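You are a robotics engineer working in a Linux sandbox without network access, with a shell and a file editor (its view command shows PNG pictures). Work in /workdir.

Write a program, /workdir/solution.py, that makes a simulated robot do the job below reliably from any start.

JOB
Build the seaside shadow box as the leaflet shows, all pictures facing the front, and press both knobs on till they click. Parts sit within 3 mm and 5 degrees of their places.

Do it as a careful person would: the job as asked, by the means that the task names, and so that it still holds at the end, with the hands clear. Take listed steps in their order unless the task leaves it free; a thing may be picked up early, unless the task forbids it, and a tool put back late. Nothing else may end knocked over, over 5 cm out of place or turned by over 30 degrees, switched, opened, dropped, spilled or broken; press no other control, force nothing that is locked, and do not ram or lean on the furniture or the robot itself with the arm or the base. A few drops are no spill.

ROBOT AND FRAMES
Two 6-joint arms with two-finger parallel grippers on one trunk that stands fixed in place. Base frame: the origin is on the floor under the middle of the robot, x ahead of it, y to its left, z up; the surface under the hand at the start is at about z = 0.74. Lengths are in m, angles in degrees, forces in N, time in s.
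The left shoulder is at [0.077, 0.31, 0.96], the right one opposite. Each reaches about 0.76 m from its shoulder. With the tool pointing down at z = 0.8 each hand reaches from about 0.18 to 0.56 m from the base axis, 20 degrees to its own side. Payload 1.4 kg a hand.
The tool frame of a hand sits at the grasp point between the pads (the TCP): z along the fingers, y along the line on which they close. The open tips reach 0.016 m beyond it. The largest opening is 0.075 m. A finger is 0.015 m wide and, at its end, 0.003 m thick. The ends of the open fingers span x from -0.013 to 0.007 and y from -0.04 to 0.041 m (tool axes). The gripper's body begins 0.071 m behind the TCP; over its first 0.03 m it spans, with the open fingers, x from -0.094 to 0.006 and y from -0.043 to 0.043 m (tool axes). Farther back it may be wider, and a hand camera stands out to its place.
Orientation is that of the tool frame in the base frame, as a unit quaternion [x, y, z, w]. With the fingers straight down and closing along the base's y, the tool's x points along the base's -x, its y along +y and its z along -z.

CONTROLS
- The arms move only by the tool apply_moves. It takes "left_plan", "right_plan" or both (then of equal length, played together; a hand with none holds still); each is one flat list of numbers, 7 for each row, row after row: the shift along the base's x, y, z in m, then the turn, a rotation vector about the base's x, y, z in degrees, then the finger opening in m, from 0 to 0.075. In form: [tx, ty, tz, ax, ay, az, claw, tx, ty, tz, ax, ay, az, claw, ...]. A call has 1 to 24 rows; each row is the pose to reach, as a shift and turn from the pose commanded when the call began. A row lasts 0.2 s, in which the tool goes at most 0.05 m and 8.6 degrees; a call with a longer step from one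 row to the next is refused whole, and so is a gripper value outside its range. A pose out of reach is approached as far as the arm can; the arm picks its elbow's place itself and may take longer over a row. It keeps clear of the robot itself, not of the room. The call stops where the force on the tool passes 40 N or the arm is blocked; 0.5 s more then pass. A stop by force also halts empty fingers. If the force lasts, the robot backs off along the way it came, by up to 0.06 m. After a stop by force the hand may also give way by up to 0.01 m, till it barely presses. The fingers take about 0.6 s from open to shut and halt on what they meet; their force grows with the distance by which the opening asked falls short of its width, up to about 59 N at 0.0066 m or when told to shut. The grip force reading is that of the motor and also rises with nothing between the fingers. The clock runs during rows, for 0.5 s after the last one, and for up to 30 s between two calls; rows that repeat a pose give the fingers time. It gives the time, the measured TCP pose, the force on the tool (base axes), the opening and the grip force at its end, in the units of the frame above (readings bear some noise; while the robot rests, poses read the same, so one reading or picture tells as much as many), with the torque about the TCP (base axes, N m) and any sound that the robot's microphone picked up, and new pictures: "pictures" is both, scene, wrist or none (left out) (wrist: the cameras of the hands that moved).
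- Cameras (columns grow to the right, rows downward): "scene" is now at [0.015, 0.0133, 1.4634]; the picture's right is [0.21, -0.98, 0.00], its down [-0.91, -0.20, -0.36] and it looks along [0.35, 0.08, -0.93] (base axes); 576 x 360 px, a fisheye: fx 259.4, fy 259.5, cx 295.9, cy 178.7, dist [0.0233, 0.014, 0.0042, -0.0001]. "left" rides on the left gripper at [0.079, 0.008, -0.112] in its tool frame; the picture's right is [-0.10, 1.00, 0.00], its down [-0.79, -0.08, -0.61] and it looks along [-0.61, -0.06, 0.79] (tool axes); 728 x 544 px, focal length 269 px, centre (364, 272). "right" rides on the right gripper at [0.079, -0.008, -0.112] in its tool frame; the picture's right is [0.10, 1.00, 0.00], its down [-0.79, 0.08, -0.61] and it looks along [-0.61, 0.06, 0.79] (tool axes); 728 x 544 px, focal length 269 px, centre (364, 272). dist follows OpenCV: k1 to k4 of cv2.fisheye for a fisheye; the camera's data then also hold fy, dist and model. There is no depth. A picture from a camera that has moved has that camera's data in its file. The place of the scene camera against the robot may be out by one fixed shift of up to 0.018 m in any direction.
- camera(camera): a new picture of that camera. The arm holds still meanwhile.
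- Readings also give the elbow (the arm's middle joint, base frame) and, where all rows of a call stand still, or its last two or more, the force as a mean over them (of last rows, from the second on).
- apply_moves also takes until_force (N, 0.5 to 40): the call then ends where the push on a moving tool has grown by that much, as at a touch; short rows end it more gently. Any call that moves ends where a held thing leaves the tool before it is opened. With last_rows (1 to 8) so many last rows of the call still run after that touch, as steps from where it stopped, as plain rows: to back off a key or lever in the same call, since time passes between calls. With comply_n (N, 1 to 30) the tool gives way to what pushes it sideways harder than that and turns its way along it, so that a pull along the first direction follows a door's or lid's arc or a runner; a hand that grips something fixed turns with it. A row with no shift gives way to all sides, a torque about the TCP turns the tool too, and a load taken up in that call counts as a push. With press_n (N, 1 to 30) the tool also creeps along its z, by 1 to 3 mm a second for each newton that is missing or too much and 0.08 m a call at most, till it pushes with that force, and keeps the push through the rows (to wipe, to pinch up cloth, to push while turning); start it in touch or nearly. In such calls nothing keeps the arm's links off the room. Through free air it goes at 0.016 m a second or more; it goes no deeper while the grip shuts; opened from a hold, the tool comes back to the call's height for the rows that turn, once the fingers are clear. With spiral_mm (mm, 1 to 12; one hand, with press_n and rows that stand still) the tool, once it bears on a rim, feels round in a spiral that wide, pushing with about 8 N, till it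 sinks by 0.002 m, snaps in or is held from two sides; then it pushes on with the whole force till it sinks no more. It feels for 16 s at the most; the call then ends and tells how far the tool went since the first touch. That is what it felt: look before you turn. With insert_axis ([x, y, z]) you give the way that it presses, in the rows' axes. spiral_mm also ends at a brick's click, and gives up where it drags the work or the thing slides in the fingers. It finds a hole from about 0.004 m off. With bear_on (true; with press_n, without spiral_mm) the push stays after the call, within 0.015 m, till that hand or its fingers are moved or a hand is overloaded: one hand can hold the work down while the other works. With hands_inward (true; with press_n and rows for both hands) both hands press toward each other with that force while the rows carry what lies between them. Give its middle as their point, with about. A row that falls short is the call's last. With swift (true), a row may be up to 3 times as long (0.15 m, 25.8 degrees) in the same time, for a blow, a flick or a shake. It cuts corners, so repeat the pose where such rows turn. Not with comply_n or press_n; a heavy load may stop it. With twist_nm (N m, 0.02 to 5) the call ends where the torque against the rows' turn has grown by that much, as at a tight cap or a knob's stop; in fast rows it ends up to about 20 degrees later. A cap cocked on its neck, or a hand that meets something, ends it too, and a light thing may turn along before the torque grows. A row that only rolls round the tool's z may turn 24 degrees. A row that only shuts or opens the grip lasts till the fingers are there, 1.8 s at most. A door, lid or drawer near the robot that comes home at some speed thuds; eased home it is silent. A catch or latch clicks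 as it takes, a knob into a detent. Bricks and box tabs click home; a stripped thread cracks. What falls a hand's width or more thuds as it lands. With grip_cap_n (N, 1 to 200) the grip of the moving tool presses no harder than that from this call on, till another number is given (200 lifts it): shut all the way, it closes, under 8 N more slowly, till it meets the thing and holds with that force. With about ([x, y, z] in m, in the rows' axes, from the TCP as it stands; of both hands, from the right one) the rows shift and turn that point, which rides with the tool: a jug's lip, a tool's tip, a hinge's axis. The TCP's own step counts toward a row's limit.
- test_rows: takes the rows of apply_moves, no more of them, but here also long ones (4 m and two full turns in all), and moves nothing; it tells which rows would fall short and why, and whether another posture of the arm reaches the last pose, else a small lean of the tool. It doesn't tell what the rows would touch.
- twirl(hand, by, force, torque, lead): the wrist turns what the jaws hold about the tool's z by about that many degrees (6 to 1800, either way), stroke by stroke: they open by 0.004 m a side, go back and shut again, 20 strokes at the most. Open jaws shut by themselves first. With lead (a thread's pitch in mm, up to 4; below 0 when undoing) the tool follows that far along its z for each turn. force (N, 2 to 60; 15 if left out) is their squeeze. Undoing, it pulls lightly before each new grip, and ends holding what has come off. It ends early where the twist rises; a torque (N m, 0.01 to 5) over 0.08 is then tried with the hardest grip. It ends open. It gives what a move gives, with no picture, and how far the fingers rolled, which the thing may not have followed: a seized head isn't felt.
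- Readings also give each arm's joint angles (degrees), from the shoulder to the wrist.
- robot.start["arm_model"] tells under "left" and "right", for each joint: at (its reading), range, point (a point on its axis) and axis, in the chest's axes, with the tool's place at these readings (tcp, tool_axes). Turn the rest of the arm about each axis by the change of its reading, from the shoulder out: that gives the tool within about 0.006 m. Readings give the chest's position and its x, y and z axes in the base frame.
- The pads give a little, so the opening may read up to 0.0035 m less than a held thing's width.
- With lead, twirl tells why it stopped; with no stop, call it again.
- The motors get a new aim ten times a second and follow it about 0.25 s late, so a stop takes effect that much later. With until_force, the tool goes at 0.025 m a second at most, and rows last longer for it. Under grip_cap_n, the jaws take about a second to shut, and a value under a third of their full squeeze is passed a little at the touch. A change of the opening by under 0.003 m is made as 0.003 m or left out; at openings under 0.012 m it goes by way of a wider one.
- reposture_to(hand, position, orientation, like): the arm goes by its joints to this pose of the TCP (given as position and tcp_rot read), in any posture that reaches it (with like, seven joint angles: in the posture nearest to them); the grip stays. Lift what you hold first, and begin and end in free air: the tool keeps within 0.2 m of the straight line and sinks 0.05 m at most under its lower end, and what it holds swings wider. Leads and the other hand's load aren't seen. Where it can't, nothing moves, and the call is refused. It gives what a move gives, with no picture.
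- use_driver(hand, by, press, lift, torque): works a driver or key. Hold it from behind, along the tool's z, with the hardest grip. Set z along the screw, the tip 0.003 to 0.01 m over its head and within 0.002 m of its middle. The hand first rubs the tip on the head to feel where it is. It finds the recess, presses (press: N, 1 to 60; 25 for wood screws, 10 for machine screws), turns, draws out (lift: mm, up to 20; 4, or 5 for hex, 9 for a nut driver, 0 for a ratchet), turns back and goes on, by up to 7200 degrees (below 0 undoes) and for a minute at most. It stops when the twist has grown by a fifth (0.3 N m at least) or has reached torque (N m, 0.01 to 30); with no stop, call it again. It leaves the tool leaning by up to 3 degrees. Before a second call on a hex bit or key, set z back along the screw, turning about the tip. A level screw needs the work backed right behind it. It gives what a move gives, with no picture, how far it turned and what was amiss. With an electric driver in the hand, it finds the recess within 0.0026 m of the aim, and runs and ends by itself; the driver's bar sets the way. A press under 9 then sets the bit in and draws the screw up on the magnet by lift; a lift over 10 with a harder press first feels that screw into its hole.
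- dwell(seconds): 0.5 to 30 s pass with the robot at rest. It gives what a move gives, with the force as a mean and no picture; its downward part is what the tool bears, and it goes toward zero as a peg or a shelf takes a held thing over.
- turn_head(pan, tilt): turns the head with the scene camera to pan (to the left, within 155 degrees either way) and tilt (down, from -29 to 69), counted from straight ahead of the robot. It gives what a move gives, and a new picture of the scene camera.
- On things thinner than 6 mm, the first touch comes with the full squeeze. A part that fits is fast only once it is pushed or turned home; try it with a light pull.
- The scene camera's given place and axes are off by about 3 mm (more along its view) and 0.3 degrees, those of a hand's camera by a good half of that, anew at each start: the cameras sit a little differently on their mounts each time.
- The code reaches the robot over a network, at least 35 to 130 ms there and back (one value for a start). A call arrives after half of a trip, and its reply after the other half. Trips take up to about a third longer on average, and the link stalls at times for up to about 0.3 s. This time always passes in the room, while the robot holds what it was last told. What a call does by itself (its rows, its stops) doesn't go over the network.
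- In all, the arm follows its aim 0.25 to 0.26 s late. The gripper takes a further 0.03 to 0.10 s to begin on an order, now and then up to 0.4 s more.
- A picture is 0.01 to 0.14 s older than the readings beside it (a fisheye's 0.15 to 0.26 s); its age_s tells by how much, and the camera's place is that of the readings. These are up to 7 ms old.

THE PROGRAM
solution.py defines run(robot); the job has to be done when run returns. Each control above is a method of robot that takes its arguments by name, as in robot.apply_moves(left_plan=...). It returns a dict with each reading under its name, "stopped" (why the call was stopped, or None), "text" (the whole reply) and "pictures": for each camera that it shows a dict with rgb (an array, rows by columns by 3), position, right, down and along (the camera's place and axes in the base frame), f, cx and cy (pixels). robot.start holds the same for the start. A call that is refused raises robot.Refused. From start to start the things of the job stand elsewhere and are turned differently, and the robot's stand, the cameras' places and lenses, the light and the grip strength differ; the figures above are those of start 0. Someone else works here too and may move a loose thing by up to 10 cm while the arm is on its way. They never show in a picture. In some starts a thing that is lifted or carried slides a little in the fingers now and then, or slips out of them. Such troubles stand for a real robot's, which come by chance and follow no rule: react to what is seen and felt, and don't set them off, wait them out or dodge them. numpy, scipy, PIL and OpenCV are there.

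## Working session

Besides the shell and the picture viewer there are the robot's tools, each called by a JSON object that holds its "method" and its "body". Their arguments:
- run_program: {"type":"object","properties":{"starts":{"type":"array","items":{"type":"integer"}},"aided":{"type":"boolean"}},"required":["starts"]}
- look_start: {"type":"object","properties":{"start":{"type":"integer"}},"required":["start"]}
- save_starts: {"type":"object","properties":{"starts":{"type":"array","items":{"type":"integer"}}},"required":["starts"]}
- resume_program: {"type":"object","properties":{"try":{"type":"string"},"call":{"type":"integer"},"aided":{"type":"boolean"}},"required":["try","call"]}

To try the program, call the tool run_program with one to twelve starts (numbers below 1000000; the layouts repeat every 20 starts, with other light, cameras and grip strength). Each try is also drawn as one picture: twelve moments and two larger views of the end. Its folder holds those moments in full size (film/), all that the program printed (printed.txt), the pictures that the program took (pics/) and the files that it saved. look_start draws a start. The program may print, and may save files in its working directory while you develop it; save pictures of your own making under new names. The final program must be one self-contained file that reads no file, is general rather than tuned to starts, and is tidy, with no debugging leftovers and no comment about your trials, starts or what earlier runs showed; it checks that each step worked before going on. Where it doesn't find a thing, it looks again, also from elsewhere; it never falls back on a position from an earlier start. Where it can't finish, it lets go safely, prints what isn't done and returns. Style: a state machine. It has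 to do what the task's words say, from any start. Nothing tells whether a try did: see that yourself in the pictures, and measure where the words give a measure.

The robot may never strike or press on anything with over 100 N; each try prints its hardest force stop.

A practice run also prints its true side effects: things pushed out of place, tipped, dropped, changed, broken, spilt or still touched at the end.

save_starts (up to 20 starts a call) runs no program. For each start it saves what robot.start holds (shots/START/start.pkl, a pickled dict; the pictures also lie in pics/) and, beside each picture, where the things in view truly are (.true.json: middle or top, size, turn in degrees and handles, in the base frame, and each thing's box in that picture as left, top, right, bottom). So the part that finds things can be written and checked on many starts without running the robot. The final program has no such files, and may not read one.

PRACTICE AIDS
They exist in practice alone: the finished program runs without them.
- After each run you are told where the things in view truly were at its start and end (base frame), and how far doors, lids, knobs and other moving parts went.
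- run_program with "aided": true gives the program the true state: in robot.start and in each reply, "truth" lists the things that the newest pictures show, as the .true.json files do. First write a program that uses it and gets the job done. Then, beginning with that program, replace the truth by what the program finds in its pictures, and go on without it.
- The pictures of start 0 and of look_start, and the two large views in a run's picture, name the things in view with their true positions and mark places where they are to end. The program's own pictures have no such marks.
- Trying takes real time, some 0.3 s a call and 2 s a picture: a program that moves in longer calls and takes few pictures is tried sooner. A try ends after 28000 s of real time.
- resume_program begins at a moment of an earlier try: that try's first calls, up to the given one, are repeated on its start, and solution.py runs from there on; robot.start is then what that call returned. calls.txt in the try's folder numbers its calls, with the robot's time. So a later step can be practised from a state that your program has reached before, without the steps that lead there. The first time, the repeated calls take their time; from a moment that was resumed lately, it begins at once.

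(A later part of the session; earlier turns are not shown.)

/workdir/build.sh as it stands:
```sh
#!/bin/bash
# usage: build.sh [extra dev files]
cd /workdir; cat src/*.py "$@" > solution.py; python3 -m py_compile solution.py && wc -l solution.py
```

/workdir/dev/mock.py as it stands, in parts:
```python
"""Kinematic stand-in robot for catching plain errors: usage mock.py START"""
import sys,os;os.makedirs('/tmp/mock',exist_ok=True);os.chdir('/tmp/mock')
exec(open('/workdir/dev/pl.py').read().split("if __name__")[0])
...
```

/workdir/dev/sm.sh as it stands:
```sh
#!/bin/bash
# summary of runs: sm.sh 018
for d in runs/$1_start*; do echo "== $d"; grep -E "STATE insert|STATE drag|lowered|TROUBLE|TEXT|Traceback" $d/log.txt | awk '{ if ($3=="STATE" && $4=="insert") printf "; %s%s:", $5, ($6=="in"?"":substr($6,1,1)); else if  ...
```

```bash
cd /workdir && sed -i "s#os.makedirs('/tmp/mock',exist_ok=True);os.chdir('/tmp/mock')#os.makedirs('/tmp/mock'+sys.argv[1],exist_ok=True);os.chdir('/tmp/mock'+sys.argv[1])#" dev/mock.py && (OMP_NUM_THREADS=1 python3 dev/mock.py 1 > /tmp/m1.txt 2>&1 & OMP_NUM_THREADS=1 python3 dev/mock.py 8 > /tmp/m8.txt 2>&1; wait); tail -n 12 /tmp/m1.txt /tmp/m8.txt; for n in 1 8; do grep -E "STATE (drag|arrange|review|straighten|poke|tidy|recover|give)|TROUBLE|lean |wait|towed|MOCK" /tmp/mock$n/log.txt | cut -c1-160; echo; done
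```

```text
==> /tmp/m1.txt <==
The shadow box is built, and both knobs have clicked.
left: 0 real 122 s

==> /tmp/m8.txt <==
The shadow box is built, and both knobs have clicked.
left: 0 real 133 s
   9    5   wait
  18    7   wait
  21    8 STATE arrange surf 
  21   10 STATE drag surf box (0.533 -0.137) -22 -> (0.380 -0.070) -90
  39   11   towed (-3.3 -8.5 0.0)(-1.2 0.7 -0.3)
  42   12 STATE arrange surf 
  42   13 STATE drag surf box (0.371 -0.067) -90 -> (0.400 -0.050) 0
  57   14   towed (-3.0 9.4 -1.1)(1.4 0.5 0.6)
  60   14 STATE arrange surf 
 381   68 STATE straighten left side panel 
 392   69 STATE review left side panel 
 397   70     lean surf (0.0 -0.0 -0.0)(-0.1 -0.0 0.0) 
 397   70     lean beach huts (-0.0 0.0 -0.0)(-4.0 -0.0 -0.0) 
 397   70     lean boat (0.0 -0.0 -0.0)(-0.0 -0.0 -0.0) 
 397   71     lean wave (0.0 -0.0 -0.0)(-0.1 0.0 0.0) 
 397   71     lean pier (-0.0 -0.0 0.0)(4.6 -0.0 0.0) 
 397   71     lean lighthouse (0.0 0.0 -0.0)(0.0 0.0 0.0) 
 397   71     lean big wheel (0.0 -0.0 -0.0)(0.0 0.0 -0.0) 
 397   71 STATE straighten left side panel 
 409   73 STATE straighten left side panel 
 423   75 STATE review left side panel 
 426   76     lean surf (0.0 -0.0 0.0)(-0.1 0.0 0.0) 
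 426   76     lean beach huts (-0.0 -0.0 -0.0)(-0.1 -0.0 -0.0) 
 426   76     lean boat (0.0 -0.0 -0.0)(-0.0 -0.0 0.0) 
 426   76     lean wave (0.0 0.0 -0.0)(-0.0 0.0 -0.0) 
 426   76     lean pier (-0.0 0.0 0.0)(-0.0 0.0 0.0) 
 426   76     lean lighthouse (0.0 0.0 -0.0)(-0.0 0.0 -0.0) 
 426   77     lean big wheel (-0.0 0.0 -0.0)(0.0 -0.0 0.0) 
 426   77 STATE drag left side panel cutout board (0.495 0.176) -91 -> (0.455 0.177) -91
 443   78   towed (4.1 -4.4 -1.9)(-0.7 -0.5 -0.6)
 647  106 STATE review top frame 
 651  107     lean surf (0.0 -0.0 -0.0)(-0.1 -0.0 -0.0) 
 651  107     lean beach huts (0.0 -0.0 -0.0)(-0.1 0.0 -0.0) 
 651  107     lean boat (0.0 -0.0 -0.0)(-0.0 -0.0 -0.0) 
 651  107     lean wave (0.0 -0.0 -0.0)(-0.1 0.0 -0.0) 
 651  107     lean pier (-0.0 0.0 -0.0)(-0.0 0.0 0.0) 
 651  107     lean lighthouse (0.0 0.0 -0.0)(0.0 -0.0 -0.0) 
 651  108     lean big wheel (0.0 -0.0 -0.0)(-0.0 0.0 -0.0) 
 767  119 STATE poke back knob 
 779  120 STATE tidy  
 779  120 STATE drag  cutout board (0.451 0.173) -92 -> (0.495 0.176) -91
 799  121   towed (5.1 8.0 3.4)(1.5 -0.7 -0.4)
 802  122 STATE tidy  

   6    5   wait
  15    7   wait
  19    8 STATE arrange surf 
  19   11 STATE drag surf box (0.478 0.067) -93 -> (0.366 0.031) -112
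  35   12   towed (6.3 -6.7 1.8)(-0.6 -1.0 -0.9)
  38   13 STATE arrange surf 
 454   73 STATE straighten left side panel 
 465   75 STATE review left side panel 
 471   76     lean surf (-0.0 -0.0 -0.0)(-0.1 -0.0 -0.0) 
 471   76     lean beach huts (-0.0 0.0 -0.0)(-4.2 0.0 0.0) 
 471   76     lean boat (0.0 -0.0 0.0)(-0.0 -0.0 -0.0) 
 471   76     lean wave (-0.0 -0.0 0.0)(-0.1 -0.0 0.0) 
 471   76     lean pier (-0.0 -0.0 -0.0)(4.6 0.0 0.0) 
 471   77     lean lighthouse (0.0 0.0 0.0)(0.0 0.0 -0.0) 
 471   77     lean big wheel (-0.0 0.0 -0.0)(0.0 0.0 -0.0) 
 471   77 STATE straighten left side panel 
 482   78 STATE straighten left side panel 
 495   80 STATE review left side panel 
 499   81     lean surf (-0.0 -0.0 -0.0)(-0.1 0.0 -0.0) 
 499   81     lean beach huts (-0.0 -0.0 -0.0)(-0.0 -0.0 -0.0) 
 499   81     lean boat (0.0 -0.0 0.0)(0.0 0.0 -0.0) 
 499   81     lean wave (0.0 0.0 -0.0)(-0.0 -0.0 -0.0) 
 499   82     lean pier (-0.0 0.0 -0.0)(0.0 -0.0 -0.0) 
 499   82     lean lighthouse (0.0 0.0 0.0)(0.0 0.0 0.0) 
 499   82     lean big wheel (0.0 0.0 0.0)(0.0 -0.0 0.0) 
 760  120 STATE review top frame 
 765  121     lean surf (-0.0 -0.0 -0.0)(-0.1 0.0 0.0) 
 765  122     lean beach huts (-0.0 -0.0 -0.0)(0.0 -0.0 -0.0) 
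 765  122     lean boat (-0.0 -0.0 -0.0)(-0.0 -0.0 0.0) 
 765  122     lean wave (-0.0 0.0 0.0)(0.1 0.0 0.0) 
 765  122     lean pier (-0.0 0.0 -0.0)(0.0 -0.0 0.0) 
 765  122     lean lighthouse (0.0 -0.0 -0.0)(-0.0 -0.0 0.0) 
 765  122     lean big wheel (-0.0 -0.0 0.0)(-0.0 0.0 0.0) 
 856  132 STATE poke back knob 
 869  133 STATE tidy  
```

```bash
cd /workdir && ./build.sh dev/dbg.py
```

```text
2723 solution.py
```

{"method": "run_program", "body": {"starts": [4,6,9,15], "aided": true}}

```text
start 4: the program ran to its end; ended at 302 s after 145 calls; force stops 0; side effects: none; picture: runs/021_start4/film.png
truly, at the start (base frame, m): shadow box frame middle [0.462, 0.087, 0.8], turned -83.0 degrees; surf cutout middle [0.344, 0.413, 0.76], turned -91.0 degrees; beach hut cutout middle [0.341, 0.266, 0.77], turned -91.0 degrees; boat cutout middle [0.396, 0.265, 0.778], turned -91.0 degrees; wave cutout middle [0.399, 0.412, 0.765], turned -91.0 degrees; pier cutout middle [0.46, 0.423, 0.778], turned -91.0 degrees; lighthouse cutout middle [0.456, 0.253, 0.791], turned -91.0 degrees; big wheel cutout middle [0.458, 0.333, 0.791], turned -91.0 degrees; striped side panel middle [0.534, 0.413, 0.792], turned -91.0 degrees; striped side panel middle [0.532, 0.281, 0.792], turned -91.0 degrees; sky panel middle [0.52, -0.203, 0.792], turned -91.0 degrees; clear pane middle [0.465, -0.201, 0.792], turned -91.0 degrees; top frame middle [0.298, -0.136, 0.764], turned -105.0 degrees; corner knob middle [0.318, -0.333, 0.756], turned -91.0 degrees; corner knob middle [0.383, -0.335, 0.756], turned -91.0 degrees; panel board middle [0.405, -0.23, 0.75], turned -91.0 degrees
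truly, at the end (base frame, m): shadow box frame middle [0.31, 0.082, 0.8], turned 90.0 degrees; surf cutout middle [0.344, 0.413, 0.76], turned -91.0 degrees; beach hut cutout middle [0.341, 0.266, 0.77], turned -91.0 degrees; boat cutout middle [0.396, 0.265, 0.778], turned -91.0 degrees; wave cutout middle [0.399, 0.412, 0.765], turned -91.0 degrees; pier cutout middle [0.46, 0.423, 0.778], turned -91.0 degrees; lighthouse cutout middle [0.456, 0.253, 0.791], turned -91.0 degrees; big wheel cutout middle [0.458, 0.333, 0.791], turned -91.0 degrees; striped side panel middle [0.534, 0.413, 0.792], turned -91.0 degrees; striped side panel middle [0.532, 0.281, 0.792], turned -91.0 degrees; sky panel middle [0.52, -0.203, 0.792], turned -91.0 degrees; clear pane middle [0.465, -0.201, 0.792], turned -91.0 degrees; top frame middle [0.298, -0.136, 0.764], turned -105.0 degrees; corner knob middle [0.318, -0.333, 0.756], turned -91.0 degrees; corner knob middle [0.383, -0.335, 0.756], turned -91.0 degrees; red tape gun middle [0.449, -0.578, 0.769], turned 0.0 degrees
Trouble: the fingers closed to 9.6 mm on the surf.
Trouble: the fingers closed to 9.6 mm on the surf.
Trouble: the fingers closed to 9.6 mm on the surf.
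Trouble: the fingers closed to 9.6 mm on the surf.
Trouble: the fingers closed to 9.6 mm on the surf.
Trouble: the fingers closed to 9.6 mm on the surf.
Not done: surf, beach huts, boat, wave, pier, lighthouse, big wheel, left side panel, right side panel, sky, pane, top frame, front knob, back knob.
left: 14 real 232 s

start 6: the program ran to its end; ended at 1078 s after 600 calls; force stops 1, the hardest at 40 N; side effects: none; picture: runs/021_start6/film.png
truly, at the start (base frame, m): shadow box frame middle [0.512, -0.172, 0.8], turned 33.0 degrees; surf cutout middle [0.377, 0.203, 0.76], turned -88.0 degrees; beach hut cutout middle [0.383, 0.057, 0.77], turned -88.0 degrees; boat cutout middle [0.438, 0.059, 0.778], turned -88.0 degrees; wave cutout middle [0.432, 0.206, 0.765], turned -88.0 degrees; pier cutout middle [0.491, 0.221, 0.778], turned -88.0 degrees; lighthouse cutout middle [0.498, 0.051, 0.791], turned -88.0 degrees; big wheel cutout middle [0.495, 0.131, 0.791], turned -88.0 degrees; striped side panel middle [0.567, 0.215, 0.792], turned -88.0 degrees; striped side panel middle [0.572, 0.083, 0.792], turned -88.0 degrees; sky panel middle [0.584, -0.405, 0.792], turned -88.0 degrees; clear pane middle [0.529, -0.407, 0.792], turned -88.0 degrees; top frame middle [0.38, -0.391, 0.766], turned -177.0 degrees; corner knob middle [0.395, -0.567, 0.756], turned 34.0 degrees; corner knob middle [0.437, -0.558, 0.756], turned 23.0 degrees; panel board middle [0.47, -0.439, 0.75], turned -88.0 degrees
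truly, at the end (base frame, m): shadow box frame middle [0.385, -0.089, 0.8], turned -1.0 degrees; surf cutout middle [0.385, -0.126, 0.766], turned -1.0 degrees; beach hut cutout middle [0.349, -0.106, 0.776], turned 0.0 degrees; boat cutout middle [0.423, -0.107, 0.784], turned -1.0 degrees; wave cutout middle [0.385, -0.089, 0.771], turned -1.0 degrees; pier cutout middle [0.353, -0.07, 0.784], turned -1.0 degrees; lighthouse cutout middle [0.433, -0.069, 0.797], turned -1.0 degrees; big wheel cutout middle [0.389, -0.052, 0.797], turned -1.0 degrees; striped side panel middle [0.468, -0.091, 0.798], turned -91.0 degrees; striped side panel middle [0.303, -0.088, 0.798], turned -91.0 degrees; sky panel middle [0.386, -0.033, 0.798], turned -1.0 degrees; clear pane middle [0.384, -0.146, 0.798], turned -1.0 degrees; top frame middle [0.385, -0.089, 0.858], turned 179.0 degrees; corner knob middle [0.304, -0.143, 0.859], turned 124.0 degrees; panel board middle [0.47, -0.439, 0.75], turned -88.0 degrees
Trouble: the fingers closed to 9.6 mm on the surf.
Trouble: the left arm was stopped: stopped in row 13 (left hand): the force on the tool passed its limit at 40 N (the readings are from after the stop); the commanded pose is now the measured one.
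The shadow box is built, and both knobs have clicked.
left: 0 real 1168 s

start 9: the program ran to its end; ended at 1064 s after 588 calls; force stops 0; side effects: none; picture: runs/021_start9/film.png
truly, at the start (base frame, m): shadow box frame middle [0.456, -0.013, 0.8], turned -132.0 degrees; surf cutout middle [0.33, 0.399, 0.76], turned -89.0 degrees; beach hut cutout middle [0.332, 0.252, 0.77], turned -89.0 degrees; boat cutout middle [0.387, 0.253, 0.778], turned -89.0 degrees; wave cutout middle [0.385, 0.4, 0.765], turned -89.0 degrees; pier cutout middle [0.445, 0.413, 0.778], turned -89.0 degrees; lighthouse cutout middle [0.447, 0.243, 0.791], turned -89.0 degrees; big wheel cutout middle [0.446, 0.323, 0.791], turned -89.0 degrees; striped side panel middle [0.52, 0.405, 0.792], turned -89.0 degrees; striped side panel middle [0.522, 0.273, 0.792], turned -89.0 degrees; sky panel middle [0.539, -0.291, 0.792], turned -92.0 degrees; clear pane middle [0.484, -0.289, 0.792], turned -92.0 degrees; top frame middle [0.351, -0.221, 0.761], turned -179.0 degrees; corner knob middle [0.313, -0.416, 0.756], turned 60.0 degrees; corner knob middle [0.48, -0.417, 0.756], turned 9.0 degrees; panel board middle [0.422, -0.316, 0.75], turned -92.0 degrees
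truly, at the end (base frame, m): shadow box frame middle [0.378, -0.01, 0.8], turned -136.0 degrees; surf cutout middle [0.353, 0.016, 0.766], turned -136.0 degrees; beach hut cutout middle [0.392, 0.027, 0.776], turned -136.0 degrees; boat cutout middle [0.339, -0.024, 0.784], turned -136.0 degrees; wave cutout middle [0.379, -0.01, 0.771], turned -136.0 degrees; pier cutout middle [0.414, -0.001, 0.784], turned -136.0 degrees; lighthouse cutout middle [0.358, -0.058, 0.797], turned -136.0 degrees; big wheel cutout middle [0.401, -0.039, 0.797], turned -136.0 degrees; striped side panel middle [0.318, -0.067, 0.798], turned 134.0 degrees; striped side panel middle [0.437, 0.047, 0.798], turned -46.0 degrees; sky panel middle [0.417, -0.05, 0.798], turned -136.0 degrees; clear pane middle [0.338, 0.031, 0.798], turned -136.0 degrees; top frame middle [0.378, -0.009, 0.858], turned -136.0 degrees; corner knob middle [0.313, -0.416, 0.756], turned 60.0 degrees; corner knob middle [0.521, -0.335, 0.756], turned 6.0 degrees; cutout board middle [0.437, 0.338, 0.75], turned -89.0 degrees
Trouble: the front knob is not in sight.
Trouble: the front knob cannot be reached.
Trouble: the front knob cannot be reached.
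Trouble: the front knob cannot be reached.
Trouble: the front knob cannot be reached.
Trouble: the front knob cannot be reached.
Not done: front knob, back knob.
left: 2 real 1136 s

start 15: the program ran to its end; ended at 1110 s after 611 calls; force stops 0; side effects: none; picture: runs/021_start15/film.png
truly, at the start (base frame, m): shadow box frame middle [0.511, -0.025, 0.8], turned -19.0 degrees; surf cutout middle [0.372, 0.322, 0.76], turned -87.0 degrees; beach hut cutout middle [0.38, 0.175, 0.77], turned -87.0 degrees; boat cutout middle [0.435, 0.178, 0.778], turned -87.0 degrees; wave cutout middle [0.427, 0.324, 0.765], turned -87.0 degrees; pier cutout middle [0.487, 0.34, 0.778], turned -87.0 degrees; lighthouse cutout middle [0.495, 0.171, 0.791], turned -87.0 degrees; big wheel cutout middle [0.491, 0.25, 0.791], turned -87.0 degrees; striped side panel middle [0.562, 0.335, 0.792], turned -87.0 degrees; striped side panel middle [0.569, 0.203, 0.792], turned -87.0 degrees; sky panel middle [0.605, -0.3, 0.792], turned -90.0 degrees; clear pane middle [0.55, -0.3, 0.792], turned -90.0 degrees; top frame middle [0.407, -0.244, 0.761], turned -6.0 degrees; corner knob middle [0.412, -0.416, 0.756], turned -23.0 degrees; corner knob middle [0.566, -0.418, 0.756], turned 48.0 degrees; panel board middle [0.49, -0.33, 0.75], turned -90.0 degrees
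truly, at the end (base frame, m): shadow box frame middle [0.395, -0.024, 0.8], turned 60.0 degrees; surf cutout middle [0.427, -0.042, 0.766], turned 60.0 degrees; beach hut cutout middle [0.392, -0.064, 0.776], turned 60.0 degrees; boat cutout middle [0.429, 0.0, 0.784], turned 60.0 degrees; wave cutout middle [0.394, -0.024, 0.771], turned 60.0 degrees; pier cutout middle [0.363, -0.043, 0.784], turned 60.0 degrees; lighthouse cutout middle [0.4, 0.028, 0.797], turned 60.0 degrees; big wheel cutout middle [0.365, -0.002, 0.797], turned 61.0 degrees; striped side panel middle [0.435, 0.048, 0.798], turned 150.0 degrees; striped side panel middle [0.355, -0.096, 0.798], turned -30.0 degrees; sky panel middle [0.346, 0.003, 0.798], turned 60.0 degrees; clear pane middle [0.444, -0.052, 0.798], turned 60.0 degrees; top frame middle [0.395, -0.024, 0.858], turned 60.0 degrees; corner knob middle [0.387, 0.073, 0.859], turned 7.0 degrees; corner knob middle [0.403, -0.121, 0.859], turned 79.0 degrees; panel board middle [0.488, -0.327, 0.75], turned -90.0 degrees
The shadow box is built, and both knobs have clicked.
left: 0 real 1177 s
```

```bash
cd /workdir; bash dev/sm.sh 021; echo; sed -n 18,75p runs/021_start4/log.txt | cut -c1-190
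```

```text
== runs/021_start15
 [drag]; surf: 0.4; beachh: 0.6; boat: 0.5; wave: 0.5; pier: 0.7; lighthouse: 1.2; bigw: 0.2; bigw: 0.3; bigw: 0.1; lefts: 0.7; rights: 0.4 [drag]; sky: -0.3; pane: 0.4; topf: -0.4; frontk: 1.5 snap; backk: 1.9 snap [drag]
 611 1177 END todo []
== runs/021_start4
 [drag] [drag] !T@74 !T@87 !T@100 !T@113 !T@126 !T@140
 145  232 END todo ['surf', 'beach huts', 'boat', 'wave', 'pier', 'lighthouse', 'big wheel', 'left side panel', 'right side panel', 'sky', 'pane', 'top frame', 'front knob', 'back knob']
== runs/021_start6
 [drag] !T@51; surf: 0.4; beachh: 0.7; boat: 0.8; wave: 0.5; pier: 1.4; pier: 1.3; lighthouse: 1.0; bigw: 1.7; bigw: 1.1 txt@329 !T@329; lefts: 1.8; rights: -0.4; sky: -0.3; pane: -0.2; topf: -1.1; frontk: 2.8 2.2 snap; backk: -0.2 snap
 600 1168 END todo []
== runs/021_start9
 [drag]; surf: 9.6 -0.1; beachh: 0.6; boat: 9.4 -0.6; wave: 0.7; boat: 0.3; pier: 0.6; lighthouse: 0.0; bigw: 3.0 2.9 1.1; lefts: 0.2; rights: 0.6; sky: -0.1; pane: 85.1 -0.2; topf: 0.9 !T@568 !T@574 !T@577 !T@580 !T@583 !T@586
 588 1136 END todo ['front knob', 'back knob']

  11   26   reach right (0.418 0.036 0.949) (-0.3 -0.1 0.6)(-0.1 -0.0 0.1) q (52 31 76 50 99 -78) off (-0.1 0.3 0.1 1.8 -0.3 2.4) w74.9
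  12   27   look#4R box  500:0.90:0.84 d4.7 (-6.8 -1.7 5.6)(0.7 1.0 -0.1) err(5 1 -1) y0.1 t0/0 
  12   28   fingers True (-1.4 0.7 1.1)(0.3 0.0 0.0)
  14   32   reach right (0.186 -0.480 0.990) (-2.0 1.2 -0.9)(0.2 0.1 -0.3) q (-57 -3 105 75 91 -5) off (-0.5 0.2 0.2 2.5 -0.5 1.9) w74.9
  15   35   reach left (0.413 0.340 0.957) (1.1 0.1 2.5)(-0.1 -0.3 0.2) q (-8 22 83 69 91 13) off (0.0 0.0 0.0 0.0 0.0 0.0) w74.9
  16   37   look#5L cutout board  500:0.99:0.94 d12.9 (4.7 5.7 3.3)(3.2 -0.9 -1.7) err(3 3 -1) y-0.3 t0/0 
  17   38   wait
  18   39   look#6L cutout board  500:0.99:0.94 d12.9 (4.7 5.7 3.2)(3.2 -0.9 -1.7) err(4 3 -1) y-0.3 t0/0 
  18   39   fingers True (-1.3 0.3 1.8)(0.4 -0.1 -0.2)
  19   41   reach left (0.428 0.111 0.959) (0.9 0.2 -0.2)(0.1 -0.1 -0.1) q (27 33 66 72 88 1) off (-0.0 0.4 0.2 2.1 1.7 1.7) w74.9
  20   43   look#7L box  500:0.96:0.96 d3.5 (5.5 0.3 0.9)(-0.2 -0.6 0.1) err(3 1 -1) y0.2 t0/0 
  20   44   fingers True (-1.5 0.4 1.8)(0.5 -0.1 -0.2)
  20   44 STATE arrange surf 
  20   48 STATE drag surf box (0.465 0.088) -83 -> (0.314 0.080) 90
  21   51   reach left (0.421 0.006 0.878) (0.2 -0.2 -2.6)(0.2 0.1 -0.4) q (39 37 78 48 74 -44) off (0.2 -0.2 0.2 2.7 2.0 1.9) w34.0
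  22   53   look#8L box  500:0.86:0.89 d4.2 (4.4 -0.3 2.3)(-0.0 -0.3 -0.1) err(3 0 -1) y0.2 t0/0 
  23   53   settle 1 (3.7 0.7 -0.1)(0.2 -0.2 -0.5) -> (1.9 1.0 1.6)(0.1 -0.2 0.0)
  24   54   glide (-0.7 -1.4 -1.2)(-0.2 -0.1 -0.0) w34.0 F(-0.1 1.3 0.7) T(0.02 0.03 -0.03)
  25   55   look#9L box  500:0.88:0.89 d1.7 (-0.2 -0.2 0.3)(-0.0 -0.1 0.1) err(3 0 -1) y0.2 t0/0 
  27   56   settle 2 (-0.7 0.0 -3.2)(-0.1 -0.2 0.0) -> (0.0 -0.0 0.2)(0.1 -0.4 0.0)
  28   58   jaws 15.8 (-0.2 0.4 0.1)(-0.1 0.1 0.0) F(-0.3 0.8 -0.1) T(0.01 0.08 0.00)
  29   60   glide (-3.7 2.5 -2.8)(0.6 0.7 -0.4) w15.8 F(4.3 -0.1 1.9) T(0.24 -0.34 -0.03)
  30   61   glide (-4.8 2.0 -3.1)(0.5 0.8 -0.4) w15.8 F(4.1 -0.6 -0.1) T(0.19 -0.13 -0.06)
  31   64   glide (-4.1 0.2 -3.2)(0.5 0.9 -0.2) w15.8 F(4.1 -1.2 1.4) T(0.10 -0.28 -0.01)
  33   70   glide (-1.8 -0.1 -3.6)(0.5 0.6 -0.4) w15.8 F(-2.5 2.1 -0.2) T(0.08 0.10 -0.10)
  35   77   glide (-1.7 2.1 -3.8)(0.6 0.7 -0.0) w15.8 F(4.2 -3.1 1.2) T(0.08 0.21 -0.11)
  37   84   glide (-5.8 0.2 -2.6)(0.3 1.0 -0.4) w15.8 F(1.8 -1.1 1.6) T(0.18 0.23 -0.07)
  38   87   glide (-2.6 -0.8 -1.8)(-0.5 0.9 1.4) w15.8 F(5.6 -1.7 0.7) T(0.19 0.02 0.00)
  39   89   glide (-3.0 -0.8 -1.8)(-0.5 0.9 1.5) w15.8 F(3.5 -1.5 1.2) T(0.20 0.07 0.01)
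  40   91    relax  F(1.4 -1.4 0.4) T(0.16 0.09 0.01)
  40   91   towed (7.1 1.6 -1.6)(0.2 -1.2 -1.3)
  41   92   jaws 33.7 (0.1 -0.1 -0.0)(0.0 0.0 0.2) F(1.6 -0.6 0.1) T(0.02 0.03 -0.04)
  42   92   glide (-0.6 0.3 1.7)(-0.3 0.1 0.0) w33.7 F(0.2 0.0 -0.1) T(0.02 -0.02 -0.02)
  43   94   look#10L box  500:0.85:0.91 d16.6 (0.3 2.0 1.3)(0.4 0.3 -0.5) err(2 2 -1) y0.2 t0/0 
  43   94 STATE arrange surf 
  43   95 STATE drag surf box (0.370 0.078) 88 -> (0.314 0.080) 90
  46  100   reach left (0.318 0.158 0.878) (-1.4 -0.5 0.1)(-0.2 -0.1 0.3) q (37 12 115 50 88 -56) off (0.3 -0.2 0.4 2.6 2.2 2.0) w33.7
  47  102   look#11L box  500:0.88:0.93 d2.7 (-1.0 0.1 -1.2)(0.0 -0.1 0.2) err(2 1 -1) y0.4 t0/0 
  47  102   settle 0 (-0.0 0.6 -1.1)(-0.1 -0.1 0.5) -> (-0.0 0.6 -1.1)(-0.1 -0.1 0.5)
  48  103   glide (-0.2 -0.4 -0.0)(-0.0 0.0 -0.0) w33.7 F(-0.2 -0.2 1.4) T(0.02 0.01 -0.04)
  49  104   look#12L box  500:0.90:0.92 d1.3 (0.2 -0.2 -0.0)(0.0 0.0 0.2) err(3 1 -1) y0.4 t0/0 
  50  104   settle 1 (-0.6 0.9 -2.0)(0.0 -0.1 0.1) -> (0.2 -0.4 -0.0)(0.1 -0.3 0.2)
  51  105   jaws 15.8 (-0.2 0.5 -0.1)(-0.1 0.1 0.0) F(0.5 0.1 1.4) T(0.00 0.13 0.00)
  52  107   glide (-0.2 3.8 -1.9)(0.9 0.1 1.1) w15.8 F(3.5 -1.3 1.6) T(0.16 -0.27 0.03)
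  53  109   glide (-0.6 3.3 -2.2)(0.9 -0.1 0.8) w15.8 F(2.2 -1.7 1.5) T(-0.13 -0.47 0.10)
  54  111   glide (0.3 3.2 -1.8)(0.8 -0.1 1.1) w15.8 F(3.0 -0.3 1.7) T(0.03 -0.15 0.04)
  55  112   glide (1.0 0.2 -1.8)(0.1 -0.2 0.6) w15.8 F(-1.8 1.4 1.9) T(-0.11 -0.11 -0.17)
  56  114   glide (0.9 0.4 -1.8)(0.2 -0.1 0.6) w15.8 F(-1.1 1.1 2.5) T(-0.07 -0.13 -0.16)
  57  115   glide (0.9 0.4 -1.8)(0.2 -0.1 0.6) w15.8 F(-0.9 1.2 2.9) T(-0.05 -0.13 -0.15)
  58  117   glide (0.9 2.1 -1.9)(0.5 -0.1 1.0) w15.8 F(4.4 -1.0 2.4) T(-0.06 -0.08 0.01)
  59  119   glide (1.4 2.8 -2.0)(0.6 -0.4 0.5) w15.8 F(3.1 -1.2 0.4) T(-0.02 -0.10 0.07)
  60  120   glide (1.8 3.3 -2.0)(0.7 -0.4 0.3) w15.8 F(2.0 -0.3 1.1) T(-0.10 -0.24 0.08)
  61  121    relax  F(1.3 0.1 -0.7) T(-0.07 -0.04 0.02)
  61  121   towed (2.7 2.9 -0.9)(0.3 -0.5 -0.2)
  62  122   jaws 33.7 (-0.4 -0.2 -0.1)(-0.0 -0.0 0.1) F(0.3 0.6 -0.5) T(0.00 -0.03 -0.05)
  63  123   glide (0.5 -0.1 0.0)(-0.1 0.2 -0.0) w33.7 F(0.4 0.3 -0.6) T(-0.03 -0.02 -0.02)
  64  125   look#13L box  500:0.90:0.94 d10.1 (-0.3 -1.1 -0.2)(0.0 0.0 0.2) err(3 1 -1) y0.1 t0/0 
  64  125 STATE arrange surf 
```

```bash
cd /workdir && grep -n "STATE pick front knob" runs/021_start9/log.txt | head -2; tail -n 48 runs/021_start9/log.txt | cut -c1-190; echo; grep -n -B14 -A12 "TROUBLE the left arm was" runs/021_start6/log.txt | cut -c1-220
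```

```text
713: 563 1083 STATE pick front knob x0 lean0 yaw-120
 561 1080   jaws 38.4 (-0.1 -0.2 0.3)(0.2 -0.1 0.0) F(-1.3 -0.8 -0.6) T(0.01 0.02 0.03)
 562 1081   glide (-1.4 0.9 -0.4)(0.0 0.5 0.0) w38.4 F(-2.6 -2.8 -0.5) T(0.02 -0.01 -0.01)
 562 1081 STATE inspect top frame 
 563 1082   look#151R box  500:0.84:0.92 d2.3 (0.1 -0.4 -0.3)(-0.0 -0.0 0.1) err(5 -2 0) y-0.1 t0/0 
 563 1082     spot top frame 500:0.85 d2.3 (0.3 0.2 -1.1)(0.3 0.1 0.1) err(5 -2 -1) y0.1 t0/0 => (0.3 0.2 -0.4)(0.3 0.1 0.1)
 563 1083 STATE pick front knob x0 lean0 yaw-120
 565 1089   reach right (0.486 -0.419 0.796) (0.8 1.7 -0.7)(-0.0 -0.2 0.2) q (-10 46 81 50 89 -72) off (-0.1 0.0 -0.0 2.8 0.7 2.1) w42.2
 566 1090   look#152R panel board  500:0.98:0.91 d2.9 (3.6 -0.5 -2.0)(0.1 -0.9 0.0) err(5 -3 -1) y-0.4 t0/0 
 566 1090     spot front knob 142:1.00 d0.7 (-0.7 -0.0 -0.0)(0.0 0.0 -0.0) err(5 -3 -1) y-9.0 t0/0 => 
 566 1090   settle 0 (-2.9 1.1 -1.2)(-0.5 0.6 0.2) -> (-2.9 1.1 -1.2)(-0.5 0.6 0.2)
 567 1093   glide (-0.2 1.1 0.1)(-0.1 0.0 -0.0) w42.2 F(0.5 -0.5 1.5) T(0.04 0.03 0.01)
 568 1094   look#153R panel board  500:0.99:0.99 d1.3 (0.3 -0.3 -0.3)(-0.0 -0.1 0.1) err(5 -3 -1) y-0.4 t0/0 
 568 1094   seek front knob False (0.485 -0.420 0.747) 0 err(-36 -85 -1) y-6.0 t0/0
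 568 1094     spot front knob 164:0.00 d0.8 (0.0 0.0 0.0)(-0.0 -0.0 -0.0) err(-36 -85 -1) y-6.0 t0/0 => 
 568 1094 TROUBLE the front knob is not in sight
 568 1094 STATE recover front knob 
 569 1095   jaws 28.1 (-1.3 0.2 -0.7)(0.0 -0.3 0.0) F(-0.4 -0.5 -0.5) T(-0.02 0.01 -0.02)
 570 1096   jaws 42.2 (0.5 -0.2 0.3)(0.0 -0.0 0.1) F(-0.2 0.1 0.8) T(0.05 0.00 -0.04)
 571 1098   glide (-0.0 0.2 -1.6)(0.3 -0.1 0.1) w42.2 F(-0.2 1.0 -1.3) T(0.02 0.00 0.01)
 571 1098 STATE survey front knob 
 573 1106   reach right (0.186 -0.480 0.990) (2.3 1.7 0.6)(0.2 -0.2 -0.4) q (-58 -4 106 76 90 -5) off (-0.1 0.0 0.0 2.9 0.5 2.1) w42.2
 574 1108   seek front knob True (0.526 -0.338 0.747) -0 err(5 -3 -1) y-6.0 t0/0
 574 1108 TROUBLE the front knob cannot be reached
 574 1108 STATE recover front knob 
 575 1111   jaws 28.1 (-0.1 -0.0 -0.1)(-0.0 0.0 0.0) F(-0.2 -0.4 -0.5) T(0.00 0.06 -0.02)
 576 1113   jaws 42.2 (0.2 0.0 0.1)(0.1 0.1 0.1) F(1.0 -1.2 0.5) T(0.04 0.01 -0.02)
 576 1113 STATE survey front knob 
 577 1115 TROUBLE the front knob cannot be reached
 577 1115 STATE recover front knob 
 578 1117   jaws 28.1 (-0.1 0.1 0.1)(0.0 -0.0 0.0) F(-0.1 -0.5 -0.1) T(0.00 0.02 -0.01)
 579 1119   jaws 42.2 (0.1 -0.0 0.0)(-0.0 0.0 0.0) F(1.0 -1.1 0.5) T(0.00 0.00 -0.02)
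 579 1119 STATE survey front knob 
 580 1121 TROUBLE the front knob cannot be reached
 580 1121 STATE recover front knob 
 581 1123   jaws 28.1 (0.0 0.0 0.0)(0.0 -0.0 -0.0) F(-0.1 -0.4 -0.4) T(0.00 -0.02 0.05)
 582 1125   jaws 42.2 (0.1 -0.0 0.1)(-0.0 0.0 0.0) F(0.7 -0.8 0.7) T(0.00 -0.02 0.00)
 582 1125 STATE survey front knob 
 583 1127 TROUBLE the front knob cannot be reached
 583 1127 STATE recover front knob 
 584 1129   jaws 28.1 (0.0 0.0 0.0)(-0.0 0.0 -0.0) F(-0.1 -0.4 -0.2) T(0.04 0.02 0.00)
 585 1130   jaws 42.2 (0.1 -0.0 0.0)(-0.0 0.0 0.0) F(1.0 -1.2 0.6) T(-0.03 0.03 0.05)
 585 1130 STATE survey front knob 
 586 1133 TROUBLE the front knob cannot be reached
 586 1133 STATE recover front knob 
 587 1135   jaws 28.1 (0.1 0.3 -0.0)(0.2 0.2 -0.2) F(-0.3 -0.4 -0.0) T(0.06 -0.03 0.01)
 588 1136   jaws 42.2 (0.0 0.1 0.1)(0.0 -0.0 -0.0) F(1.0 -0.9 0.2) T(-0.06 0.00 0.01)
 588 1136 STATE give_up front knob 
 588 1136 END todo ['front knob', 'back knob']

420- 313  522     lean pier (0.0 0.1 -0.0)(0.4 0.0 -0.2) err(0 2 -1) y-0.5 t0/0
421- 313  522     lean lighthouse (0.0 0.0 0.0)(0.3 0.0 0.0) err(0 3 -1) y-0.3 t0/0
422- 313  522     lean big wheel (0.0 0.0 -0.0)(-0.2 0.0 0.1) err(0 3 -1) y-0.2 t0/0
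423- 313  522 STATE pick left side panel x-15 lean-30 yaw180
424- 316  530   reach left (0.572 0.108 0.867) (-0.1 1.5 6.4)(0.9 -0.7 0.1) q (18 61 38 66 63 -65) off (-0.2 0.7 -0.6 4.7 -0.6 -2.4) w28.1
425- 317  531   look#93L cutout board  500:0.92:0.86 d3.6 (2.9 3.7 0.3)(0.1 0.1 -0.3) err(1 2 -1) y0.1 t0/0 
426- 318  532   settle 1 (2.3 5.2 7.0)(0.9 -0.5 -0.2) -> (0.4 -2.3 -3.1)(-0.2 0.0 0.2)
427- 319  534   glide (0.6 0.9 0.6)(0.1 -0.1 -0.2) w28.1 F(-1.4 0.9 0.2) T(-0.01 -0.02 -0.01)
428- 320  535   look#94L cutout board  500:0.80:0.79 d2.0 (-0.5 -0.8 0.1)(0.0 0.0 -0.1) err(1 2 -1) y0.1 t0/0 
429- 326  538   settle 6 (-0.8 0.3 -1.6)(0.1 0.0 -0.2) -> (-0.2 -0.4 -2.0)(-0.0 0.0 0.1)
430- 327  540   jaws 3.0 (0.9 0.1 1.0)(0.4 0.1 -0.2) F(-4.1 1.2 0.2) T(-0.01 -0.02 0.04)
431- 328  542   glide (-0.0 -1.2 0.3)(-0.4 -0.1 -0.1) w3.0 F(-5.7 1.5 -0.7) T(-0.01 -0.05 0.01)
432- 328  542 STATE carry left side panel 
433- 329  546    TEXT ['stopped in row 13 (left hand): the force on the tool passed its limit at 40 N (the readings are from after the stop); the commanded pose is now the measured one']
434: 329  546 TROUBLE the left arm was stopped: stopped in row 13 (left hand): the force on the tool passed its limit at 40 N (the readings are from after the stop); the commanded pose is now the measured one
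435- 329  546 STATE recover left side panel 
436- 330  548   jaws 3.0 (-3.7 -0.4 -9.7)(-0.4 -0.2 0.1) F(5.7 -2.0 -0.1) T(0.03 -0.05 0.04)
437- 331  549   jaws 33.7 (0.6 -0.2 0.5)(-0.0 -0.0 0.2) F(0.2 0.1 0.3) T(-0.01 0.01 -0.01)
438- 331  549 STATE survey left side panel 
439- 334  560   reach left (0.186 0.480 0.990) (-2.5 -2.8 -16.3)(-0.6 0.8 0.3) q (-57 -5 103 77 91 -0) off (-0.3 0.8 -0.8 4.9 -0.6 -2.5) w3.0
440- 335  562 STATE carry left side panel 
441- 337  569   reach left (0.305 -0.069 0.964) (3.2 1.3 -11.7)(-0.1 0.2 -0.4) q (55 20 83 47 74 -29) off (-0.3 0.8 -0.8 4.9 -0.6 -2.5) w3.0
442- 338  571   look#96L box  500:0.93:0.78 d5.1 (-1.0 -2.1 0.3)(0.0 0.1 -0.1) err(0 2 0) y-0.2 t0/0 BAD:beach huts 194:0.23,pier 202:0.39
443- 339  576   reach right (0.240 -0.187 0.892) (-3.5 -0.8 -0.1)(-0.6 0.3 -0.2) q (9 -24 147 38 72 49) off (0.2 -0.3 -0.3 3.1 2.2 -0.8) w33.7
444- 340  577   look#97R box  500:0.94:0.90 d2.9 (1.2 3.9 0.4)(0.4 -0.2 0.3) err(0 3 0) y-0.2 t0/0 
445- 340  577     spot left side panel 500:0.96 d14.5 (1.0 -0.2 -0.3)(-0.3 -1.3 -0.2) err(0 3 0) y0.2 t2/2 => (-2.9 -0.6 141.2)(0.0 -1.5 0.4)
446- 340  577 STATE insert left side panel in hand (1.0 0.0 1.0)(0.3 -1.4 0.0) eyes 2
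```

```bash
cd /workdir && sed -n 76,118p runs/021_start4/log.txt | cut -c1-190; grep -n -B12 -A22 "TROUBLE the fingers" runs/021_start6/log.txt | cut -c1-190; grep -A12 "STATE pick surf" runs/021_start9/log.txt runs/021_start15/log.txt | cut -c1-200 | grep -E "STATE pick|settle|jaws"
```

```text
  64  126 STATE pick surf x0 lean-30 yaw-0
  67  132   reach left (0.347 0.408 0.802) (0.3 -0.1 -0.3)(0.1 -0.0 -0.1) q (-13 14 132 23 117 72) off (0.3 -0.2 0.4 2.6 2.3 2.0) w27.7
  68  133   look#14L cutout board  500:0.97:0.94 d4.4 (-5.4 -1.5 -1.6)(-0.2 0.6 0.3) err(2 2 -1) y-0.2 t0/0 
  69  134   settle 1 (3.9 1.1 -1.3)(0.5 -0.6 0.2) -> (1.2 0.2 0.9)(-0.1 -0.3 0.2)
  70  135   glide (0.3 0.2 -0.7)(0.1 -0.1 0.1) w27.7 F(-0.8 -0.6 1.7) T(0.00 0.00 -0.03)
  71  136   look#15L cutout board  500:0.98:0.91 d1.5 (-0.2 -0.1 0.4)(0.0 0.1 -0.1) err(2 2 -1) y-0.2 t0/0 
  73  137   settle 2 (-0.0 0.1 -3.1)(0.2 -0.1 -0.0) -> (0.3 0.3 -0.1)(-0.0 -0.2 -0.0)
  74  138   jaws 9.6 (0.3 -0.4 0.8)(0.0 -0.2 0.1) F(-1.7 -0.1 0.7) T(-0.01 -0.02 -0.03)
  74  138 TROUBLE the fingers closed to 9.6 mm on the surf
  74  138 STATE recover surf 
  75  140   jaws 9.6 (0.0 0.0 0.0)(0.0 0.0 0.0) F(-1.7 -0.4 0.7) T(0.00 -0.09 -0.03)
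  76  140   jaws 21.8 (-0.2 -0.1 -0.1)(0.1 -0.1 -0.0) F(-0.1 0.0 0.6) T(-0.03 0.03 0.00)
  77  142   glide (-0.7 2.6 -0.3)(0.2 0.1 0.1) w21.8 F(0.1 -0.1 -1.9) T(0.02 -0.01 -0.03)
  78  143   jaws 74.9 (2.2 -0.5 -0.0)(-0.0 -0.0 0.3) F(0.3 -0.4 -0.0) T(0.00 0.03 0.02)
  78  143 STATE survey surf 
  79  145   reach left (0.186 0.480 0.990) (-0.8 -1.5 0.9)(-0.4 0.6 0.0) q (-59 -4 105 75 88 -5) off (0.4 -0.3 0.6 2.6 1.9 2.1) w21.8
  80  147 STATE pick surf x0 lean-30 yaw-0
  81  150   reach left (0.348 0.409 0.802) (-0.8 0.9 -0.0)(0.1 -0.1 0.0) q (-14 15 132 23 117 71) off (0.5 -0.3 0.6 2.6 1.9 2.1) w27.7
  82  151   look#17L cutout board  500:0.96:0.94 d4.7 (0.5 -1.1 -0.9)(-0.1 0.2 -0.1) err(4 3 -1) y-0.3 t0/0 
  82  151   settle 0 (-2.3 1.6 -1.3)(0.2 -0.2 -0.1) -> (-2.3 1.6 -1.3)(0.2 -0.2 -0.1)
  83  152   glide (1.3 1.0 -0.7)(0.1 -0.2 -0.0) w27.7 F(-0.4 0.8 -0.4) T(-0.05 0.04 -0.01)
  84  152   look#18L cutout board  500:0.97:0.93 d1.4 (-0.1 -0.3 0.1)(0.0 0.1 -0.0) err(4 3 -1) y-0.3 t0/0 
  86  153   settle 2 (0.2 0.8 -3.7)(0.1 -0.0 -0.0) -> (0.6 -0.0 0.3)(-0.2 -0.3 -0.1)
  87  155   jaws 9.6 (-0.5 -0.3 0.0)(0.0 -0.2 0.0) F(1.0 0.1 -0.5) T(-0.01 -0.06 0.01)
  87  155 TROUBLE the fingers closed to 9.6 mm on the surf
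  87  155 STATE recover surf 
  88  156   jaws 9.6 (-0.0 0.0 -0.1)(0.0 -0.0 0.0) F(0.8 -0.3 0.1) T(-0.03 -0.01 0.03)
  89  157   jaws 21.8 (0.0 -0.7 -0.3)(0.1 0.1 -0.0) F(-0.3 0.1 -0.8) T(-0.02 -0.02 0.03)
  90  159   glide (-0.0 0.2 0.8)(0.2 0.2 0.1) w21.8 F(-0.1 0.4 -2.1) T(0.00 0.00 0.01)
  91  159   jaws 74.9 (0.1 0.1 -0.1)(0.0 0.0 0.1) F(0.1 -0.2 -0.2) T(0.01 -0.03 0.03)
  91  159 STATE survey surf 
  92  162   reach left (0.186 0.480 0.990) (-0.6 -0.8 0.0)(-0.3 0.1 -0.3) q (-59 -4 105 75 88 -5) off (0.5 -0.3 0.6 2.6 1.8 2.1) w21.8
  93  164 STATE pick surf x0 lean-30 yaw-0
  94  167   reach left (0.349 0.410 0.802) (0.3 -0.8 1.5)(0.0 -0.0 0.1) q (-14 15 132 22 117 71) off (0.5 -0.3 0.6 2.6 1.8 2.1) w27.7
  95  168   look#20L cutout board  500:0.98:0.94 d4.7 (-0.1 -0.9 -0.8)(-0.0 0.2 -0.0) err(4 3 -1) y-0.3 t0/0 
  95  168   settle 0 (-1.0 0.0 0.1)(0.1 -0.0 0.1) -> (-1.0 0.0 0.1)(0.1 -0.0 0.1)
  96  169   glide (-0.2 0.5 -0.6)(0.2 0.1 0.1) w27.7 F(-0.2 0.3 1.7) T(-0.03 0.02 0.03)
  97  170   look#21L cutout board  500:0.98:0.92 d1.3 (-0.0 -0.1 0.0)(0.0 0.0 -0.0) err(4 3 -1) y-0.3 t0/0 
  99  171   settle 2 (-1.4 0.4 -3.0)(0.2 0.1 0.1) -> (-0.8 0.1 -0.3)(-0.1 0.1 0.0)
 100  172   jaws 9.6 (0.1 -0.1 -0.2)(-0.2 -0.0 0.0) F(-1.6 -0.2 0.6) T(-0.03 -0.06 0.01)
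 100  172 TROUBLE the fingers closed to 9.6 mm on the surf
 100  172 STATE recover surf 
 101  174   jaws 9.6 (0.0 0.0 0.0)(0.0 0.0 0.0) F(-1.7 -0.2 0.1) T(-0.03 -0.06 0.03)
51-  41   81   jaws 33.7 (0.6 0.3 0.9)(-0.1 -0.0 0.0) F(0.5 0.5 0.1) T(-0.06 0.02 0.04)
52-  42   82   glide (0.7 2.0 2.6)(0.2 -0.4 0.2) w33.7 F(1.1 -0.2 -1.2) T(0.00 -0.03 -0.02)
53-  43   83   look#10R box  500:0.90:0.93 d10.5 (1.1 -2.4 -0.4)(0.5 0.4 -0.7) err(0 3 -1) y-0.4 t0/0 
54-  43   83 STATE arrange surf 
55-  43   84 STATE pick surf x0 lean-30 yaw180
56-  45   88   reach left (0.377 0.214 0.802) (0.3 1.7 0.6)(0.8 -0.2 -0.2) q (9 18 127 25 61 -75) off (-0.2 -0.0 0.1 4.8 -0.3 -2.4) w28.4
57-  46   90   look#11L cutout board  500:0.90:0.92 d4.5 (2.0 -2.7 -3.8)(-0.5 0.5 -0.2) err(1 3 -1) y0.2 t0/0 
58-  46   90   settle 0 (1.4 -0.1 -1.9)(0.2 0.3 -0.5) -> (1.4 -0.1 -1.9)(0.2 0.3 -0.5)
59-  47   90   glide (-0.4 1.1 0.0)(0.2 -0.2 0.2) w28.4 F(0.9 0.8 1.0) T(-0.04 0.03 -0.01)
60-  48   92   look#12L cutout board  500:0.74:0.83 d1.3 (-0.3 -0.1 -0.1)(0.0 0.0 0.1) err(1 3 -1) y0.3 t0/0 
61-  50   93   settle 2 (-1.3 1.0 -2.1)(0.2 -0.1 0.3) -> (-0.2 -0.0 0.6)(0.4 0.2 0.0)
62-  51   94   jaws 9.6 (-0.5 0.5 -0.1)(-0.2 0.0 0.0) F(2.0 0.1 -0.3) T(0.03 0.06 -0.02)
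63:  51   94 TROUBLE the fingers closed to 9.6 mm on the surf
64-  51   94 STATE recover surf 
65-  52   95   jaws 9.6 (0.0 0.0 0.0)(0.0 0.0 -0.0) F(2.0 -0.0 -0.2) T(-0.06 0.06 -0.01)
66-  53   96   jaws 21.8 (0.3 -0.1 -0.2)(0.0 -0.0 -0.0) F(0.2 -0.1 -1.2) T(0.02 -0.02 -0.04)
67-  54   97   glide (-0.9 -1.4 0.3)(-0.2 -0.0 0.1) w21.8 F(0.1 0.3 -1.4) T(-0.04 -0.02 0.00)
68-  55   98   jaws 33.7 (-1.0 0.9 -1.1)(-0.3 -0.2 0.1) F(0.2 0.3 -0.9) T(-0.02 0.00 0.01)
69-  56   98   glide (-0.2 0.4 1.5)(0.1 -0.2 -0.0) w33.7 F(-0.5 0.5 -2.3) T(-0.02 -0.01 0.01)
70-  56   98 STATE survey surf 
71-  58  102   reach left (0.186 0.480 0.990) (-1.3 1.4 0.9)(0.3 0.2 0.3) q (-57 -5 107 74 90 -1) off (-0.2 0.4 -0.1 4.2 -0.4 -2.3) w21.8
72-  60  106   reach right (0.186 -0.480 0.990) (-0.0 1.2 -1.2)(-0.2 0.0 -0.1) q (-59 -1 103 76 88 -3) off (0.2 -0.4 -0.1 3.2 2.3 -0.9) w33.7
73-  61  108 STATE pick surf x0 lean-30 yaw180
74-  63  112   reach left (0.378 0.214 0.802) (0.9 -0.3 -0.2)(0.0 -0.3 -0.3) q (9 18 127 24 61 -75) off (-0.2 0.4 -0.1 4.2 -0.4 -2.4) w27.7
75-  64  113   look#14L cutout board  500:0.87:0.91 d4.5 (2.2 -1.0 -1.3)(-0.1 0.2 -0.3) err(0 3 -1) y0.3 t0/0 
76-  64  113   settle 0 (1.7 -0.8 -0.7)(-0.2 -0.1 -0.5) -> (1.7 -0.8 -0.7)(-0.2 -0.1 -0.5)
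77-  65  114   glide (0.6 -0.3 -0.6)(-0.0 -0.2 -0.1) w27.7 F(0.7 0.2 1.8) T(0.00 0.04 0.03)
78-  66  115   look#15L cutout board  500:0.67:0.83 d1.3 (-0.2 -0.3 -0.5)(-0.0 0.0 0.0) err(0 3 -1) y0.3 t0/0 
79-  68  116   settle 2 (-0.3 -0.5 -2.8)(-0.1 -0.1 -0.0) -> (0.8 -0.1 -0.6)(0.3 0.1 -0.2)
80-  69  118   jaws 3.0 (-1.5 0.1 -0.3)(0.1 -0.2 0.3) F(-0.5 0.0 0.5) T(-0.03 0.02 0.00)
81-  70  120   glide (0.1 0.7 1.0)(0.3 0.1 -0.1) w3.0 F(-0.2 0.3 -2.1) T(0.03 -0.02 0.01)
82-  70  120 STATE carry surf 
83-  73  129   reach left (0.381 -0.129 0.902) (-1.1 1.7 -2.4)(0.6 -0.1 0.3) q (59 53 45 60 116 57) off (-0.2 0.4 -0.1 4.0 -0.5 -2.2) w3.0
84-  74  131   look#16L box  500:0.88:0.96 d4.8 (3.3 -0.5 2.4)(-0.5 -0.0 0.5) err(-0 2 -1) y-0.3 t0/0 
85-  75  136   reach right (0.399 -0.284 0.877) (0.7 1.5 -0.2)(-0.1 -0.3 0.6) q (-8 31 92 61 67 -15) off (0.2 -0.4 -0.1 3.2 2.3 -0.9) w33.7
runs/021_start9/log.txt:  41   83 STATE pick surf x18 lean-15 yaw-0
runs/021_start9/log.txt-  45   89   settle 1 (2.2 4.4 -1.2)(0.1 -0.9 -0.4) -> (0.3 0.0 -0.1)(-0.2 -0.4 -0.0)
runs/021_start9/log.txt-  50   92   settle 3 (0.0 1.2 -1.5)(-0.0 -0.0 -0.0) -> (-0.6 0.6 0.2)(0.1 0.0 -0.0)
runs/021_start9/log.txt-  51   94   jaws 3.4 (-0.3 1.6 0.2)(-0.3 0.0 0.1) F(-0.1 -0.5 1.8) T(0.03 -0.03 0.02)
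runs/021_start15/log.txt:  42   81 STATE pick surf x0 lean-30 yaw-0
runs/021_start15/log.txt-  45   86   settle 0 (2.2 1.4 -0.6)(0.1 -0.5 -0.1) -> (2.2 1.4 -0.6)(0.1 -0.5 -0.1)
runs/021_start15/log.txt-  48   89   settle 1 (0.2 -3.1 -1.0)(-0.9 -0.0 0.3) -> (0.6 -0.1 0.1)(-0.2 -0.4 -0.0)
runs/021_start15/log.txt-  49   90   jaws 3.4 (-0.1 -1.3 -0.0)(0.4 -0.1 -0.1) F(0.6 -0.7 0.4) T(0.00 -0.01 0.05)
```

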